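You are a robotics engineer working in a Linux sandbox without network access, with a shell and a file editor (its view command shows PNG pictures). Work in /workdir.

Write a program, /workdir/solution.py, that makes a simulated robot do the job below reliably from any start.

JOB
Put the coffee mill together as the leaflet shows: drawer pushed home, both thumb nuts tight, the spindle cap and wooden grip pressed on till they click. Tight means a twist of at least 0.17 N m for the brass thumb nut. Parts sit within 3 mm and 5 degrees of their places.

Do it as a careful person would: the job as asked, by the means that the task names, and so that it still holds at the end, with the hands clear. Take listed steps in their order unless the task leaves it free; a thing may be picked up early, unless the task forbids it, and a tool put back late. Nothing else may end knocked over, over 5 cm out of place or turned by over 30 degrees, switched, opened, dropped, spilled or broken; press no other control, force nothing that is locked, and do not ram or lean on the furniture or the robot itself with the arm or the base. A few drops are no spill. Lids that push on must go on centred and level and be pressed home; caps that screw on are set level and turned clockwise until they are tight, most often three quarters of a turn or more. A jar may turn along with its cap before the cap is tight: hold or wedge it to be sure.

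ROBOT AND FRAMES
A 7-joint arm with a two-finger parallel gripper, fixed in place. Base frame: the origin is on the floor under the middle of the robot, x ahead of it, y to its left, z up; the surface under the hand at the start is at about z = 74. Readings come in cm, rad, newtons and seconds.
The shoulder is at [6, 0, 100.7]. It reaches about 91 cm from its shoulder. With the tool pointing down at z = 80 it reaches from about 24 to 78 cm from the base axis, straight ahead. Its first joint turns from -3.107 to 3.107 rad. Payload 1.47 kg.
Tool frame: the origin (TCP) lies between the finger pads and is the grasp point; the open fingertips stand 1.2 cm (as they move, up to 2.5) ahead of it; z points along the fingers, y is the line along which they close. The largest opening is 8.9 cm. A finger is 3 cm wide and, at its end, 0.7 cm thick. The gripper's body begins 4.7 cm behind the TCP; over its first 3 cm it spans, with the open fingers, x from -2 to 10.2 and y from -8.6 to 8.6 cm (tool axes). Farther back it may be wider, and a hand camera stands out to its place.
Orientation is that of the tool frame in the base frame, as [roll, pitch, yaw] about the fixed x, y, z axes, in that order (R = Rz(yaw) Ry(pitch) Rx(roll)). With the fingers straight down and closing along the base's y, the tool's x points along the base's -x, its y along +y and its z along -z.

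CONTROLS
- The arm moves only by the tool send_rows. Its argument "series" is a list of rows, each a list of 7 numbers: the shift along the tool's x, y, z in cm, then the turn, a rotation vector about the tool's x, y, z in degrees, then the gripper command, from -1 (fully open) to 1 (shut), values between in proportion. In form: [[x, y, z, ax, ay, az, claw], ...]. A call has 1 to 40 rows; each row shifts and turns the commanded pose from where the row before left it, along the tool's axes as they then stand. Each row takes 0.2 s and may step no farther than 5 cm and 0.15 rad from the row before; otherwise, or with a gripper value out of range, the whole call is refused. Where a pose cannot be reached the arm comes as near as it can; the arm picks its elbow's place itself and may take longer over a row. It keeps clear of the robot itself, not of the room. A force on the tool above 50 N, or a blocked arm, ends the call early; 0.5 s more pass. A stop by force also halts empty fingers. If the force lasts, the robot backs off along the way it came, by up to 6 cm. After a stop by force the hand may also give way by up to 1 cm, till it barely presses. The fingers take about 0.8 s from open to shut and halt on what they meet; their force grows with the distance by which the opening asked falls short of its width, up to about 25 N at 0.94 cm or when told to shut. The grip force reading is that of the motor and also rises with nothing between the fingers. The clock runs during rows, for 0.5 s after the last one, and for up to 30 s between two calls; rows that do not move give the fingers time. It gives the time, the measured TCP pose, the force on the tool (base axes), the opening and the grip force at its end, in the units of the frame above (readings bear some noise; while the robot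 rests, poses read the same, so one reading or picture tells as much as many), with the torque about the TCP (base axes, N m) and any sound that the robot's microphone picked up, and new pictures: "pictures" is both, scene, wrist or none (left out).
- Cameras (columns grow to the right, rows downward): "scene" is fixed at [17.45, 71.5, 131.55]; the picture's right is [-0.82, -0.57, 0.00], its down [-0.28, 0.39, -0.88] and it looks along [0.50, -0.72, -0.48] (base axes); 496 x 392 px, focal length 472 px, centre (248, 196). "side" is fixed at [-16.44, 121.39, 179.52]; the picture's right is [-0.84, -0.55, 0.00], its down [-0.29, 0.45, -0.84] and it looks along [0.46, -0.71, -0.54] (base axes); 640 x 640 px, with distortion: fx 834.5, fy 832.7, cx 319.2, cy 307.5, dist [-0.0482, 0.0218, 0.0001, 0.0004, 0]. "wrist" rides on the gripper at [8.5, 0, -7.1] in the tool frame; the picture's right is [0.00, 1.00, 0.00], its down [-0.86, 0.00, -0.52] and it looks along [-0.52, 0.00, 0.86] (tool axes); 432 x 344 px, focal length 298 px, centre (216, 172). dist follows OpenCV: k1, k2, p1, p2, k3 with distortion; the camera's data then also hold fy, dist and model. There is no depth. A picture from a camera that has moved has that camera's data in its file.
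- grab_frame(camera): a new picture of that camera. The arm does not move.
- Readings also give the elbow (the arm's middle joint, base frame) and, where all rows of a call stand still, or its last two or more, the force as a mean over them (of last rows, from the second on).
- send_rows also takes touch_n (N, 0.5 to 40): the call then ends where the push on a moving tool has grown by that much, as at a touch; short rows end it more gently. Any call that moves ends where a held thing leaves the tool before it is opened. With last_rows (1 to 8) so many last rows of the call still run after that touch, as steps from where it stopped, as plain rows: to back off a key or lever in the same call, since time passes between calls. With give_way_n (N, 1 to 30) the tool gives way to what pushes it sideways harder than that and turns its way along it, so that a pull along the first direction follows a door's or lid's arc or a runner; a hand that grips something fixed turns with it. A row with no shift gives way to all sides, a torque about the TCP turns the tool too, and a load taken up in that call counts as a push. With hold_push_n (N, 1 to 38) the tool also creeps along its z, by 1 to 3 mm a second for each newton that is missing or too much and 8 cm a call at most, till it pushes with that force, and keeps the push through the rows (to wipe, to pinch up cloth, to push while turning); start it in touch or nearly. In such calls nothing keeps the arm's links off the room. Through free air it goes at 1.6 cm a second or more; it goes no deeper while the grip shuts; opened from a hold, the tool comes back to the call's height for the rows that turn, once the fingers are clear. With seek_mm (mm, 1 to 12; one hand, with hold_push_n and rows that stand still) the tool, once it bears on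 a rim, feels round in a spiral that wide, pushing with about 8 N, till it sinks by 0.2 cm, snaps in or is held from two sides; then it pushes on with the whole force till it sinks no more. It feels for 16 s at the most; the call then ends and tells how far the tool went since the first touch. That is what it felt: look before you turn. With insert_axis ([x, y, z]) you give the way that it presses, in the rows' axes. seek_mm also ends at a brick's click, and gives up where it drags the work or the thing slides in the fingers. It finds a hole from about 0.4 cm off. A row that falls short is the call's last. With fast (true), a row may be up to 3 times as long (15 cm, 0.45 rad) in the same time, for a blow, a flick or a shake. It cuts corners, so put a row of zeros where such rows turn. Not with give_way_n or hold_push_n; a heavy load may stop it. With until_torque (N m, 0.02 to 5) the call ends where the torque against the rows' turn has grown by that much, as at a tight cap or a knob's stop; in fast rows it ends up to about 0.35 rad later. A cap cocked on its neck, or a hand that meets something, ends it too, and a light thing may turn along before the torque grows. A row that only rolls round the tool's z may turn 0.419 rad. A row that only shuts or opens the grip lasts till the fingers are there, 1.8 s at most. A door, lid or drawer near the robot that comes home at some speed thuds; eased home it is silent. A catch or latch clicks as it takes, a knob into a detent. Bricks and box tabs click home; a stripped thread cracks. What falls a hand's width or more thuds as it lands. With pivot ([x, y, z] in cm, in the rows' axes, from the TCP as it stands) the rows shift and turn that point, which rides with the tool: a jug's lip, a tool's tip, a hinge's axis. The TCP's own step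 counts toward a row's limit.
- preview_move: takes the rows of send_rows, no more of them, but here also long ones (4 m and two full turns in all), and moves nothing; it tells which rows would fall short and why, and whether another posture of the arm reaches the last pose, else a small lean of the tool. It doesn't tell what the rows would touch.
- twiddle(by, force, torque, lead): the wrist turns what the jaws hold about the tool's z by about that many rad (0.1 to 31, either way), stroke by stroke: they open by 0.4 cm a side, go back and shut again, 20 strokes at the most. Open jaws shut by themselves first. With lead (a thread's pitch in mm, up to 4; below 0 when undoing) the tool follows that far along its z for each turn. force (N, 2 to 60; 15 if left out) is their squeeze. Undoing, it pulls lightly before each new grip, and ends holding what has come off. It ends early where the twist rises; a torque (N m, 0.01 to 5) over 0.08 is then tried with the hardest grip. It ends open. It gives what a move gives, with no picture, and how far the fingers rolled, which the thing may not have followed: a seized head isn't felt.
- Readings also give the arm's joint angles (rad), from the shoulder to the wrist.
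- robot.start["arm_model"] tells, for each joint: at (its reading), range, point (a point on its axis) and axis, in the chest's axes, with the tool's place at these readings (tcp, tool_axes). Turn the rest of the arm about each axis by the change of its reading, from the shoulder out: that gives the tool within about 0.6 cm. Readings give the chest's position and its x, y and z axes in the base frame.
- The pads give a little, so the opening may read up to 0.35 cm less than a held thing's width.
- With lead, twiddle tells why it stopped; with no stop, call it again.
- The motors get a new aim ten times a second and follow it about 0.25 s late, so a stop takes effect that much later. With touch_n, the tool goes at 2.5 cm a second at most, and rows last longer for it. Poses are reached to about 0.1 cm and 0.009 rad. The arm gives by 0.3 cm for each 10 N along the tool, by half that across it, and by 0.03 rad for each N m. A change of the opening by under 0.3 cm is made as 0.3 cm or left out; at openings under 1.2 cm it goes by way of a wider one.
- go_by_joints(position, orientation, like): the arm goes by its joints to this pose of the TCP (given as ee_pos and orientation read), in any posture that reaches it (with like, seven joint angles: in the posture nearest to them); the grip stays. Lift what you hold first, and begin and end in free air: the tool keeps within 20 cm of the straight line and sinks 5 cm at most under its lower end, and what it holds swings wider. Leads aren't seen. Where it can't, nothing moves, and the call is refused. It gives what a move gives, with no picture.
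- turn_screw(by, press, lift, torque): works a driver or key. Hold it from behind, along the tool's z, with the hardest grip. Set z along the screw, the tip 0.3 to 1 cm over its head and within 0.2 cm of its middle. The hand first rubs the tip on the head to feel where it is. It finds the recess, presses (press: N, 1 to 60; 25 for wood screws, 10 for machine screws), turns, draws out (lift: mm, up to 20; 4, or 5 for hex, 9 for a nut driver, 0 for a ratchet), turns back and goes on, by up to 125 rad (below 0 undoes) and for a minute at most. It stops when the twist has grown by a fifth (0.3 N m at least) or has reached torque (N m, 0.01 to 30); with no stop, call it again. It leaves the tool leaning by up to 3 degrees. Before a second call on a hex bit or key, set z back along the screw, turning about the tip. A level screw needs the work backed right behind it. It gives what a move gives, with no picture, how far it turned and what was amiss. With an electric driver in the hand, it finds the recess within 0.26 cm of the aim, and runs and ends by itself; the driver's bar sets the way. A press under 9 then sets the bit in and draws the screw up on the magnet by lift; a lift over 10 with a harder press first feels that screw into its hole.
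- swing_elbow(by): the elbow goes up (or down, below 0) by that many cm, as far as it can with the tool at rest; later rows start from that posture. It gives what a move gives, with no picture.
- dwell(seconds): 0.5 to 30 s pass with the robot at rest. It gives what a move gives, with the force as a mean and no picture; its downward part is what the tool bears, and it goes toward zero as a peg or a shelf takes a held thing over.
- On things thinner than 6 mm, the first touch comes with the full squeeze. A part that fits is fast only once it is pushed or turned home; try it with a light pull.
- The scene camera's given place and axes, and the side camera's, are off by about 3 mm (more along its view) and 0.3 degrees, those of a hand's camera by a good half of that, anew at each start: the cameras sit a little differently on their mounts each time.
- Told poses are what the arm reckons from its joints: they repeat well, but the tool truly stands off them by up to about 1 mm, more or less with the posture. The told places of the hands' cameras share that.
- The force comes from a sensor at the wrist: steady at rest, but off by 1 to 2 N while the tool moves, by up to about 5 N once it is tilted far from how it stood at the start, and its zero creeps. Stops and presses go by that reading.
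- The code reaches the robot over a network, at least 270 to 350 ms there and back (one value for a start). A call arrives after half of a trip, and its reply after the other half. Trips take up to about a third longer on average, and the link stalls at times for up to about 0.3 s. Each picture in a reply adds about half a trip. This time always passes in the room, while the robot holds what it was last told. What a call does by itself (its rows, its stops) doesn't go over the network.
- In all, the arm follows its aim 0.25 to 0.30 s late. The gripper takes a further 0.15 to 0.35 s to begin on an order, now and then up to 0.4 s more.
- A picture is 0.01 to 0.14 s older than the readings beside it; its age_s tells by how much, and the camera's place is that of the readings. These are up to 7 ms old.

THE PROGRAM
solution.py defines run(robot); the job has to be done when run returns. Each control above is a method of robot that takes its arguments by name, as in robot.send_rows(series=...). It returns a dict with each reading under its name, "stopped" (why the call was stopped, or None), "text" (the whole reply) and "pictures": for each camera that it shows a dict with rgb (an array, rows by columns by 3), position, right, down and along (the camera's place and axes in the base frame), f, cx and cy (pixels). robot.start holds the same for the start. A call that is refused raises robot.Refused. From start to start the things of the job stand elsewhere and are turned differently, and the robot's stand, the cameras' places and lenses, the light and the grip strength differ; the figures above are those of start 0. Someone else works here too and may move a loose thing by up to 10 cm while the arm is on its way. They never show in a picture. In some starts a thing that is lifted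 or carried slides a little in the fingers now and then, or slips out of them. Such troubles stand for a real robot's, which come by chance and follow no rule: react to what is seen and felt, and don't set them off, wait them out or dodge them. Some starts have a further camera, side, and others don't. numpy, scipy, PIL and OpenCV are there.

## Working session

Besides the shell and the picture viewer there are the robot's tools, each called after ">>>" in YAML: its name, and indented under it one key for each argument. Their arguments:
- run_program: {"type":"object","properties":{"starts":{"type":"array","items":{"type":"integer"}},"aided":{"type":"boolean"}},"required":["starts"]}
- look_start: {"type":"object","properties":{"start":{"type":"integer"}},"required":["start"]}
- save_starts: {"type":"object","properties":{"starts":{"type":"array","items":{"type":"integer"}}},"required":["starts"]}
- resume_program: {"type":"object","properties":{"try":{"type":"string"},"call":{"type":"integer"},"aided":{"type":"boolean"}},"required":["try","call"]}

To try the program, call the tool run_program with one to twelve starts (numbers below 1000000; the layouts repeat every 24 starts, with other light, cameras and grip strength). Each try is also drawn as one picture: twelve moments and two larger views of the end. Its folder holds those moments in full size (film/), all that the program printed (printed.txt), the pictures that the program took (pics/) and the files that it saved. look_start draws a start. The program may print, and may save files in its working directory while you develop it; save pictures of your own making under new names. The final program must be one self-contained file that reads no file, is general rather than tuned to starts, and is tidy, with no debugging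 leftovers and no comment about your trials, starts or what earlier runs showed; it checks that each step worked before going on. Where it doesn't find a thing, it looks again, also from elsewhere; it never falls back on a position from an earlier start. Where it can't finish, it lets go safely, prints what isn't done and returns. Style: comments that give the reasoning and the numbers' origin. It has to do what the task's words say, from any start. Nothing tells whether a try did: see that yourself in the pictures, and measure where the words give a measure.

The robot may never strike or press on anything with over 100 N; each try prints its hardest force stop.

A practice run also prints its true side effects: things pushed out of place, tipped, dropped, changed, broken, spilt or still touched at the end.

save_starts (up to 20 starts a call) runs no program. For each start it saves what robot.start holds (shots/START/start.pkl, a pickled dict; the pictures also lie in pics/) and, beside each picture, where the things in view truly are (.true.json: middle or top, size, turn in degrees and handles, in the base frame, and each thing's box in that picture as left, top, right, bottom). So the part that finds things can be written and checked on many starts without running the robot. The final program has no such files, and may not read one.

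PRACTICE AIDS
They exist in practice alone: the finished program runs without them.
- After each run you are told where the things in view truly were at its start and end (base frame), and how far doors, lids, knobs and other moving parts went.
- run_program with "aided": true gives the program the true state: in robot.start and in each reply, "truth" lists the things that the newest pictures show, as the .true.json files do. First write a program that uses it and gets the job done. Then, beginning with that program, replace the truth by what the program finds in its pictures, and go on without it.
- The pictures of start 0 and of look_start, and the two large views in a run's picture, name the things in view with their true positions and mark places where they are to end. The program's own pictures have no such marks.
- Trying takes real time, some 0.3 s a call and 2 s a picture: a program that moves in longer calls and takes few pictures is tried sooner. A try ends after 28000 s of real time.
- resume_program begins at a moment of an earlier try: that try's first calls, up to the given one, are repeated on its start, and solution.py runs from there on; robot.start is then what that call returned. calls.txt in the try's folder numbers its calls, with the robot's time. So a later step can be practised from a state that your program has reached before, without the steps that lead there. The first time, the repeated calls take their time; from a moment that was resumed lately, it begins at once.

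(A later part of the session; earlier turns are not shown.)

```bash
cd /workdir; ls; wc -l src/*; cat dev/build.sh; ls dev
```

```text
__pycache__
dev
pics
runs
shots
solution.py
src
src_033
src_044
src_046
src_048b
start0
tmp
    95 src/a_base.py
   146 src/b_arm.py
   245 src/c_shapes.py
   318 src/d_view.py
   339 src/e_find.py
   282 src/f_plan.py
   100 src/g_parts.py
   285 src/h_scout.py
   389 src/i_handle.py
   444 src/j_job.py
  2643 total
#!/bin/bash
# build.sh [dev|final] -> solution.py ; always also dev/sol.py (with the dev wrapper)
cd /workdir; cat src/[a-z]_*.py dev/wrap.py > dev/sol.py
if [ "$1" = dev ]; then cp dev/sol.py solution.py; elif [ "$1" = final ]; then cat src/[a-z]_*.py | grep -v '#D$' > solution.py; fi
python -m py_compile dev/sol.py solution.py; python -m pyflakes dev/sol.py 2>/dev/null
__pycache__
build.sh
collect.py
data.py
dbg_find.py
ed.py
lg.sh
mo.py
pics.py
poses.pkl
raw.py
replay.py
resume.txt
sol.py
stress.txt
t_end.py
t_ex.py
t_find.py
t_gauge.py
t_gauge2.py
t_imprint.py
t_lid.py
t_pecks.py
t_plan.py
t_regrasp.py
tomo.py
tomo2.py
wrap.py
```

```bash
cd /workdir; rm -f dev/stress.txt; bash dev/build.sh final; awk 'length>120' solution.py; python tmp/unused.py | grep -v shadows; wc solution.py; cp -r src src_050
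```

```text
unused run
press unread {'step'}
[]
undefined in_line {'spread', 'middle', 'sight'}
undefined settle {'things', 'views', 'hopes'}
  2592  17478 139648 solution.py
```

```bash
cd /workdir; cat src/j_job.py
```

```text
# ---------------------------------------------------------------- the job

# Where to try when a part misses an opening: the openings catch it from about 0.15 cm off.
PECKS = np.array([(0, 0, 0)] * 2 + [radius * turn(Z, angle)[:3, 0] for radius, angles in (
    (0.16, (0, 180, 60, 240, 120, 300)), (0.32, (0, 180, 45, 225, 135, 315, 90, 270))) for angle in angles])
WOBBLY = ("spindle", "crank")       # the spindle leans on its foot, and the crank turns with it
SAG = shift(z=0.09) @ turn(Y, 4)    # the crank hangs in the play of its hexagon


class Job(Handler):
    """The steps of the leaflet."""

    def mounted(self, name):
        return next(part for part in self.parts if part.name == name and part.seat is not None)

    def frame(self, guide):
        """The mill's frame as it would be if a mounted part sat exactly in its seat."""
        return self.mill.pose if guide == "mill" else self.mounted(guide).pose @ inverse(self.mounted(guide).seat)

    def refit_guide(self, guide, views):
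        """Fit the mill, and the part on it that the next one has to fit, if enough of them shows."""
        others = self.things() + [self.held] * bool(self.held)
        if not self.refit_mill(views) and evidence(self.mill, views, others)[1] > 600 * len(views):
            raise Trouble("the mill is not where it was")
        if guide == "mill":
            return
        part = self.mounted(guide)
        seat, starts = self.mill.pose @ part.seat, [part.pose]
        end = {"spindle": SPINDLE_END, "crank": CRANK_END}.get(guide, part.shape)
        others.remove(part)
        if sum(len(view.outline(Thing(end, part.pose), others)) for view in views) < 40:
            return
        doubt = (0.15, 0.15, 0.001, 0.001, 0.001, 0.001)
        if guide == "spindle":          # till the bush is on, its end can be 1.5 cm to any side
            x, y, _ = (inverse(seat) @ best_shift(end, seat, views, lattice(1.7, 0.08))[1])[:3, 3] / 12
            starts.append(seat @ nudge(np.array([0, 0, 0, -y, x, 0])))
            doubt = (0.06, 0.06, 0.001, 3, 3, 0.001)
        if guide == "crank":            # one picture can't tell how far it sags
            turned = max((best_shift(CRANK, seat @ turn(Z, yaw) @ SAG, views, lattice(0.15, 0.15))
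                          for yaw in np.arange(-90, 90, 1.5)), key=first)[1]
            starts, sag = (starts + [turned], 0.001) if len(views) == 1 else ([turned], 1.5)
            doubt = (0.03, 0.03, 0.001, 0.001, sag, 5)
        fits = [Thing(part.shape, start) for start in starts]
        scores = [fit(guess, views, others, doubt, self.mill.pose, (4, 2.5, 2, 1.5), pivot=np.zeros(3))
                  for guess in fits]
        if max(scores) > 0.33:          # one picture has to speak clearly for a jump
            part.pose = fits[np.argmax(scores - 0.1 / len(views) ** 2 * np.arange(len(scores)))].pose
        LOG("guide", guide, np.round(scores, 2), (inverse(self.mill.pose) @ part.pose @ inverse(part.seat) @ shift(z=19))[:3, 3], np.degrees(rotation_vector(inverse(self.mill.pose) @ self.frame(guide))))  #D

    def sight_crank(self):
        """Look where the crank points.  Gives its angle from the leaflet's direction."""
        self.refit_guide("crank", self.look_at(self.mounted("crank"), 3))
        return heading((inverse(self.mill.pose) @ self.frame("crank"))[:3, 0])

    def work(self, poses, force=3.0):
        """Move the held part through poses while it is pressed lightly down."""
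        down = -self.arm.aim[2, :3]
        self.move(*poses, step=0.1, degrees=2, hold_push_n=force, insert_axis=down.tolist(), touch_n=25)

    def circle(self, radius, twist):
        """Free a part that hangs on an edge: twice round a small circle, with one twist to and fro."""
        start, axis = self.arm.aim, self.held.pose[:3, 3]
        self.work([raised(turn(Z, twist * np.sin(np.radians(angle / 2)), axis) @ start, radius * turn(Z, angle)[:3, 0])
                   for angle in range(0, 720, 45)] + [start], 4 if twist else 3)

    def snug(self, seat):
        """A lid has only 0.2 cm of play between the bridge and the hopper's rim.  So it is
        laid on the rim, slid up to the bridge, and worked along that till it drops in."""
        self.push(raised(self.arm.aim, -0.55 * seat[:3, 1]))
        LOG("snug", (inverse(seat) @ self.held.pose)[:3, 3], self.arm.force)  #D
        start = self.arm.aim
        self.work([raised(start, side * seat[:3, 0]) for side in (0.2, -0.2, 0.1, -0.1, 0)])
        LOG("snug", (inverse(seat) @ self.held.pose)[:3, 3], self.arm.force)  #D
        self.push(raised(self.arm.aim, -0.6 * Z))

    def caught(self):
        """Whether the held part is on a pin, which stops it to both sides.  It is
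        tried the way that the fingers close, since along the pads it could swing."""
        start, way = self.arm.aim, unit(self.arm.aim[:3, 1] * [1, 1, 0])
        for side in (1, -1):
            free = self.push(raised(start, 0.55 * side * way))
            LOG("caught?", not free, (self.arm.pose[:3, 3] - start[:3, 3]) @ way, self.arm.force)  #D
            self.move(start, step=0.2)
            if free:
                return False
        return True

    def lower(self, step, goal):
        """Bring the held part down through its gates to a goal in the mill's frame.  Part and gate
        are fitted in the same picture, so the errors of the camera and of the arm drop out."""
        arm, part = self.arm, self.held
        middle = carry(goal, part.shape.middle)[2]
        floor = step.seat[2, 3] + middle - carry(step.seat, part.shape.middle)[2]

        def tool_at(gate, height, peck=PECKS[0]):
            frame, aside = self.frame(gate.guide), gate.aside * step.seat[:3, 1] + (height - floor) * Z
            if gate.guide == "spindle":     # the part follows its lean, but stays level
                frame = raised(self.mill.pose, carry(frame, height * Z) - carry(self.mill.pose, height * Z))
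            return shift(*peck) @ frame @ shift(*aside) @ goal @ inverse(self.hold)

        def foot(gate):
            frame = self.mill.pose if gate.guide == "spindle" else self.frame(gate.guide)
            return carry(inverse(frame), part.middle)[2] - middle + floor

        def sight(gate, known_height=False):
            view = self.look()
            self.gauge(view, np.cross(view.tool[:3, 1], Z) if known_height else Z,
                       threaded=gate != step.gates[0] and step.gates[0].guide == "spindle")
            self.refit_guide(gate.guide, [view])
            SHOW("sight_" + part.name, [view], [part, self.mill] + [p for p in self.parts if p.seat is not None and p.name == gate.guide], self.things() + [part], True)  #D
            room = self.planner().crowding(tool_at(gate, floor + 0.4)[None, None], self.grasp.width)[0]
            if np.isinf(room) or not self.gauged:
                raise Trouble(f"the {part.name} has slid too far in the fingers")

        def depth(gate):
            """How far the part is through a gate.  The crank's end gives by 0.4 cm under a push."""
            return gate.height - 0.4 * (gate.guide == "crank") - foot(gate)

        def through(gate, peck, circling):
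            """Try a spot.  A nut's thread may catch at once, so there the stud is felt for sideways."""
            deep = max(foot(gate) + depth(gate) - 0.75, floor - 0.3)
            if self.push(tool_at(gate, gate.height + 0.4, peck), 0.4):
                self.push(tool_at(gate, deep, peck))
            if circling and depth(gate) < 0.42:
                self.circle(0.11, step.twist * (gate.guide == "bridge"))
                self.push(tool_at(gate, deep, peck))
            LOG("gate", gate.height, int(circling), round(foot(gate), 2), arm.force, (inverse(self.frame(gate.guide) @ step.seat) @ part.pose)[:2, 3])  #D
            if part.name == "nut" and -0.1 < depth(gate) <= 0.42:
                return self.caught()
            return depth(gate) > 0.42

        def sink(gate, below, peck):
            """Go on down to a height.  One that seemed through but soon sticks may only have slid in the fingers."""
            end = below - 0.35 * (below == floor and not step.drop)     # to be sure of touching the seat
            if below < foot(gate) - 0.6:
                self.push(tool_at(gate, below + 0.4, peck), 0.3)
            if foot(gate) > end + 0.15:
                self.push(tool_at(gate, end, peck))
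            if part.name == "lid":          # on the rim it is 0.3 cm short, on the bridge 0.9
                LOG("lid", round(foot(gate), 2), arm.force)  #D
                if on_rim := -0.3 < foot(gate) - floor < 0.62:
                    self.snug(self.mill.pose @ step.seat)
                return on_rim and foot(gate) > floor - 0.4
            for radius in (0.12, 0.22):
                LOG("stall?", round(foot(gate), 2), round(below, 2), arm.force)  #D
                if foot(gate) > below + 0.17 + step.drop / 2:
                    self.circle(radius, step.twist * (below == floor))
                    self.push(tool_at(gate, end))
            return foot(gate) < below + 0.3 or depth(gate) > 0.6 or part.name == "nut"

        self.travel(tool_at(step.gates[0], step.gates[0].height + 2.2))
        for gate, below in zip(step.gates, [gate.height + 0.6 for gate in step.gates[1:]] + [floor]):
            for number, peck in enumerate(PECKS):
                error = foot(gate) - gate.height
                rested = number % 7 == 1 and abs(error) < 0.35 and gate.guide != "crank"
                if rested:          # resting on the gate tells how deep the part sits in the fingers
                    self.hold = inverse(arm.pose) @ raised(part.pose, -error * Z)
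                if number:
                    back = 2.2 if number % 7 == 1 and gate == step.gates[0] else 0.6
                    self.move(raised(arm.aim, (back + max(0, -error)) * Z), step=0.4)
                if not number or number % 7 == 1:
                    sight(gate, rested)
                if through(gate, peck, number > 0) and sink(gate, below, peck):
                    break
            else:
                raise Trouble(f"the {part.name} does not go into its place")
        LOG("lowered", round(foot(gate), 2), round(floor, 2), arm.force)  #D

    def slide_in(self, step):
        """Set the drawer's far end on the mill's foot, which leads into the opening, and slide it in."""
        def tool_at(out, up, nose, aside=0.0):
            return (self.mill.pose @ step.seat @ shift(aside, -out, up)
                    @ turn(X, -nose, DRAWER.bounds[1]) @ inverse(self.hold))

        self.travel(tool_at(12.1, 2.5, 2))
        self.gauge(self.look())
        self.push(tool_at(12.1, 0.6, 2), 0.4)
        for up, aside in itertools.product((-0.08, 0.12), (0, 0.2, -0.2, 0.4, -0.4)):
            self.move(tool_at(11.9, up, 2, aside), step=0.2)
            entered = self.push(tool_at(10.3, up, 1.5, aside), 0.12, 5)
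            LOG("drawer", up, aside, entered, carry(inverse(self.mill.pose), self.held.pose[:3, 3]), self.arm.force)  #D
            if not entered:
                continue
            for lift in (0, 0.25, -0.2):        # it may rub on the floor or the roof
                self.move(raised(self.arm.aim, lift * Z), step=0.2)
                if self.push(tool_at(DRAWER_OUT, 0.05 + lift, 0.3, aside / 2), 0.3, 6):
                    return
                LOG("drawer", carry(inverse(self.mill.pose), self.held.pose[:3, 3]), self.arm.force)  #D
            if length(self.held.pose[:3, 3] - carry(self.mill.pose, step.seat[:3, 3])) < 6.5:
                return                          # from here on the roof keeps it from tipping
        self.move(tool_at(12.1, 0.1, 2), tool_at(12.1, 3, 2), step=0.5)
        raise Trouble("the drawer does not go into its opening")

    def push_drawer(self, part, step):
        """Ease the drawer home with the edge of the shut fingers on its knob."""
        def tool_at(out):
            return (self.mill.pose @ step.seat @ shift(0, -4.7 - out, 1.75 + finger_reach(0)) @ hand_down(90))

        out = length(part.pose[:3, 3] - (self.mill.pose @ step.seat)[:3, 3])
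        self.hover(tool_at(out + 1), 0)
        if self.push(tool_at(out + 1), 0.5):
            self.push(tool_at(0.8), 0.3, 8)
            self.push(tool_at(-0.5), 0.08, 8)   # the mill itself slides at about 14 N
            LOG("pushed", (inverse(tool_at(0)) @ self.arm.pose)[:3, 3], self.arm.force)  #D
        self.move(self.arm.aim @ shift(-1))
        self.move(backed(self.arm.aim, HOVER + 2))

    def tighten(self, part, step):
        """Run the nut down its stud in strokes of the wrist, till two of them in a row end at the torque.
        The thread advances about 0.1 cm a turn, so it takes some eight strokes."""
        arm, stud = self.arm, carry(self.mill.pose, step.seat[:3, 3])
        bearing = heading(stud - arm.shoulder) + 150

        def tool_at(tips):
            return shift(*stud[:2], tips + finger_reach(2.4)) @ hand_down(bearing)

        def spin(angle, **options):
            return arm.glide(*(arm.aim @ turn(Z, share * angle / 3) for share in (1, 2, 3)), degrees=20, **options)

        tips = max(part.pose[2, 3] + 0.1, stud[2] + 0.35)   # they stay clear of the bridge
        self.hover(tool_at(tips), 3.6)
        self.refit_guide("mill", [self.look()])
        stud, stops = carry(self.mill.pose, step.seat[:3, 3]), 0
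        if not self.push(tool_at(tips), 0.3):
            self.move(backed(arm.aim, HOVER))
            raise Trouble("the fingers met something on their way to the nut")
        for stroke in range(16):
            arm.grip(0)
            # Weak fingers slip on the nut at about 0.2 N m, so after a while less is asked.
            torque, zero = TIGHT + (0.035 if stroke < 10 else 0.012), arm.twist
            spin(300, until_torque=torque, **({"hold_push_n": 3} if not stroke else {}))
            stops = stops + 1 if "torque grew" in arm.stopped or abs(arm.twist - zero) > torque else 0
            LOG("stroke", stroke, stops, arm.opening, arm.pose[:3, 3] - stud, arm.force, round(arm.twist - zero, 3))  #D
            if stops == 2:
                break
            arm.grip(3.5)
            spin(wrap(heading(arm.aim[:3, 0]) - bearing + 150) - 150)
            tips = max(tips - 0.09, stud[2] + 0.35)
            arm.glide(tool_at(tips))
        self.release(3.6)
        if stops < 2:
            part.seat = None    # it is looked at afresh; on its head it would not take the thread
            raise Trouble("the nut has not come tight")

    def press(self, part, step):
        """Press on the part's top with the shut fingertips, harder and harder till it clicks."""
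        arm, top = self.arm, carry(part.pose, part.shape.bounds[1, 2] * Z)
        tool = shift(*top + finger_reach(0) * Z) @ hand_down(heading(top - arm.shoulder))
        if arm.clicked:
            return
        self.hover(tool, 0, 3)
        self.push(backed(tool, 0.5), 0.4)
        self.push(backed(tool, -0.8))
        for force in (8, 14, 20, 26, 32, 38):
            arm.send([[0, 0, 0, 0, 0, 0, 1]] * 12, hold_push_n=force)
            LOG("press", force, arm.pose[:3, 3] - tool[:3, 3], arm.force, arm.clicked)  #D
            if arm.clicked:
                break
        else:                   # a push fit may need 45 N; plain rows stop by themselves at 50
            arm.send([[0, 0, 0.1, 0, 0, 0, 1]] * 8)
        arm.aim = arm.pose
        self.move(backed(tool, 0.5), step=0.3)
        self.move(backed(tool, 4))
        if not arm.clicked:
            raise Trouble(f"the {part.name} has not clicked")

    def examine(self, part, step):
        """Look at a part on the mill, from more sides if in doubt.  Gives how far short of
        its seat it is; one that is out of line counts as loose, and one not seen as lost."""
        guide, views = step.gates[-1].guide if step.gates else "mill", []
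        # The smaller the part, the less a fit tells of its lean; on the spindle it leans along.
        slant = max(10 * (guide in WOBBLY or part.name in WOBBLY), 2.5 + 14 / part.shape.size)
        for count, least in ((2, 0.47), (4, 0.38)):
            views = self.look_at(part, count, views=views)
            self.refit_guide(guide, views)
            seat, others = self.frame(guide) @ step.seat, self.things(part)
            way, found = seat[:3, 2] if step.gates else -seat[:3, 1], []
            _, stuck = best_shift(part.shape, seat, views, np.arange(-0.2, 9, 0.1)[:, None] * way)
            for start in (part.pose, seat, stuck):
                guess, doubt = Thing(part.shape, start), (0.4, 0.4, 0.4, 5, 5, 5 if part.spins else 0.001)
                found.append((fit(guess, views, others, doubt, start), guess.pose))
            worth, pose = max(found, key=first)
            error = carry(pose, part.shape.middle * Z) - carry(seat, part.shape.middle * Z)
            short, aside = error @ way, length(np.cross(error, way))
            askew = max(angle_between(pose[:3, k], seat[:3, k]) for k in ((0, 2) if part.name == "lid" else (2,)))
            LOG("examine", part.name, [round(f[0], 2) for f in found], "short %.2f aside %.2f askew %.1f" % (short, aside, askew))  #D
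            SHOW("examine_" + part.name, views, [Thing(part.shape, pose)], others)  #D
            if worth > least and aside < (1 if part.name in ("spindle", "drawer") else 0.38) and askew < slant:
                # All but the two with play rest flat, whatever the fit's noise says.
                flat = raised(seat, carry(pose, part.shape.middle) - carry(seat, part.shape.middle))
                part.pose = pose if part.name in WOBBLY else flat
                if count > 2 or not step.slack < short < 0.45:
                    return short
        if worth < FAIR:
            part.lose()
            raise Trouble(f"the {part.name} is not to be seen in its place")
        part.pose, part.seat = pose, None
        raise Trouble(f"the {part.name} is not in line with its place")

    def mount(self, part, step):
        """Take a loose part and put it on the mill.  If no grasp does for both, it is first moved to a handier spot."""
        views = self.find(part)
        if step.name == "grip":
            self.sight_crank()
        if step.name == "bridge":       # in the fingers it will hide the spindle
            self.refit_guide("spindle", self.look_at(Thing(CAP, self.mill.pose @ shift(z=16)), 2, 20))
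        frame = self.frame("crank" if step.name == "grip" else "mill")
        seat, lift = frame @ step.seat, LIFT * Z
        error = part.middle - carry(seat, part.shape.middle)
        if length(error) < 0.15 + step.proud / 2 and angle_between(part.alike(part.pose)[:, :3, 2], Z).min() < 10:
            part.seat, part.pose = step.seat, seat      # it is in its seat, or on its thread, already
            return
        if step.gates:
            if length(error[:2]) < 1.5:                 # it hangs above its seat
                lift = max(LIFT, TABLE + step.gates[0].height + 1 - carry(part.pose, part.shape.skin)[:, 2].min()) * Z
            entry = (step.gates[0].height - step.seat[2, 3] + 2.2) * Z
            goals = part.alike(raised(seat, (step.proud + step.drop) * Z))
        else:
            entry, goals = (DRAWER_OUT - 12) * seat[:3, 1], (seat @ shift(0, -DRAWER_OUT))[None]
        planner = self.planner(part)
        for number, thing in enumerate(planner.things):
            if thing.shape is SPINDLE and thing.seat is not None:       # a leaning spindle gives way
                planner.things[number] = Thing(SPINDLE, self.mill.pose @ thing.seat)
        plan = planner.carrying(part, lift, goals, 0, entry)
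        LOG("plan", part.name, round(planner.cost, 1), plan and (round(plan[0].cost, 1), round(angle_between((plan[1] @ plan[0].tool)[:3, 2], -Z)), round(angle_between((plan[2] @ plan[0].tool)[:3, 2], -Z))))  #D
        if plan is None:
            return self.set_aside(part, views, lift=lift)
        self.arm.clicked = False
        self.take(part, *plan[:2], views, lift)
        try:
            if step.gates:
                self.lower(step, inverse(frame) @ plan[2])
            else:
                self.slide_in(step)
        except TROUBLES:
            if self.held and step.gates and length(part.middle[:2] - seat[:2, 3]) < 6:     # straight up and off again
                lowest = carry(part.pose, part.shape.skin)[:, 2].min()
                self.push(raised(self.arm.aim, max(0, TABLE + step.gates[0].height + 1.5 - lowest) * Z), 0.4, 12)
            raise
        self.release()
        # From here on its pose is kept close to the seat's, whichever way round it went on.
        part.seat, part.pose = step.seat, raised(seat, part.middle - carry(seat, part.shape.middle))

    def do(self, step):
        """Carry out a step, and look that it has worked."""
        finish = {"drawer": self.push_drawer, "nut": self.tighten, "cap": self.press, "grip": self.press}.get(step.name)
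        seat = carry(self.mill.pose, step.seat[:3, 3])
        started = step.gates[0].height - step.seat[2, 3] + 0.1 if step.gates else 7
        part = min((part for part in self.parts if part.name == step.name and part.seat is None),
                   key=lambda part: 999 if part.pose is None else length(part.middle - seat))
        for attempt in range(20):
            try:
                if part.seat is None:
                    self.mount(part, step)
                if part.seat is None:
                    continue
                short, fast = self.examine(part, step), False
                if finish and short < started:
                    finish(part, step)
                    short, fast = self.examine(part, step), bool(step.proud)
                if short < max(step.slack, 0.27 * (attempt > 2)):   # the task allows 0.3 cm
                    return
                part.seat = part.seat if fast or step.name == "drawer" else None
                raise Trouble(f"the {part.name} is {short:.1f} cm short of its seat")
            except TROUBLES as trouble:
                self.recover(trouble)
        raise Trouble(f"the {part.name} did not get into its place")

    def aim_crank(self):
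        """Pressing the cap and the grip may have turned the crank.
        Lead it back with the fingers loosely round the grip."""
        def tool_at(angle):
            return self.mill.pose @ turn(Z, angle) @ shift(THROW, 0, 19.3 + finger_reach(3.1)) @ hand_down()

        for allowed in (1.3, 1.5, 2, 4):    # at the grip, 2 degrees make 0.3 cm
            angle = self.sight_crank()
            grip = self.mounted("grip")
            grip.pose = self.frame("crank") @ grip.seat
            if abs(angle) < allowed:
                return
            self.hover(tool_at(angle), 4.8)
            if self.push(tool_at(angle), 0.4):
                self.arm.grip(3.1)      # the gap to either side is worth half a degree
                self.move(*map(tool_at, np.linspace(angle, -0.5 * np.sign(angle), 6)), step=0.3, touch_n=10)
                grip.pose = self.mill.pose @ SAG @ grip.seat
            self.release(4.8)
        raise Trouble("the crank does not point as in the leaflet")

    def right_spindle(self):
        """The presses leave the spindle leaning toward the crank in the play of its bearings.  Take it by the
        cap, first across the crank and then along it, rock it over, and leave it on the mill's axis."""
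        for yaw in (0, 90):
            clamp = shift(z=18.5 + finger_reach(1.8)) @ hand_down(yaw)
            self.hover(self.mill.pose @ clamp, 3.6)
            self.refit_guide("mill", [self.look()])
            tool = self.mill.pose @ clamp
            if self.push(tool, 0.3):
                self.arm.grip(0)
                LOG("right", yaw, self.arm.opening, self.arm.force)  #D
                if yaw:
                    self.move(raised(tool, -0.55 * self.mill.pose[:3, 0]), step=0.05, touch_n=5)
                    LOG("rocked", (inverse(self.mill.pose) @ self.arm.pose)[:3, 3], self.arm.force)  #D
                    self.move(tool, step=0.1)
            self.release(3.6)

    def withdraw(self):
        """Leave the hand empty and well above the mill."""
        try:
            if self.held:
                self.let_go()
            self.travel(shift(self.arm.shoulder[0] + 36, 0, 110) @ hand_down())
            self.arm.grip(WIDEST)
        except TROUBLES as trouble:
            print("The hand stays where it is:", trouble)


def persist(action):
    """Do something, with two more tries if it fails."""
    for _ in range(2):
        try:
            return action()
        except TROUBLES as trouble:
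            print("Trying again:", trouble)
    return action()


def run(robot):
    job, steps = Job(robot), list(STEPS)
    try:
        persist(job.take_stock)
        job.bring_mill()
        while steps:
            CHECKPOINT(job, steps)  #D
            job.do(steps[0])
            steps.pop(0)
        persist(job.right_spindle)
        persist(job.aim_crank)
        LOG("END angle", heading((inverse(job.mill.pose) @ job.frame("crank"))[:3, 0]), job.arm.clicked); END(job)  #D
        print("The mill is put together.")
    except TROUBLES as trouble:
        print(f"Stopped: {trouble}.  Not done:", ", ".join(step.name for step in steps) or "the crank's direction")
    job.withdraw()
```

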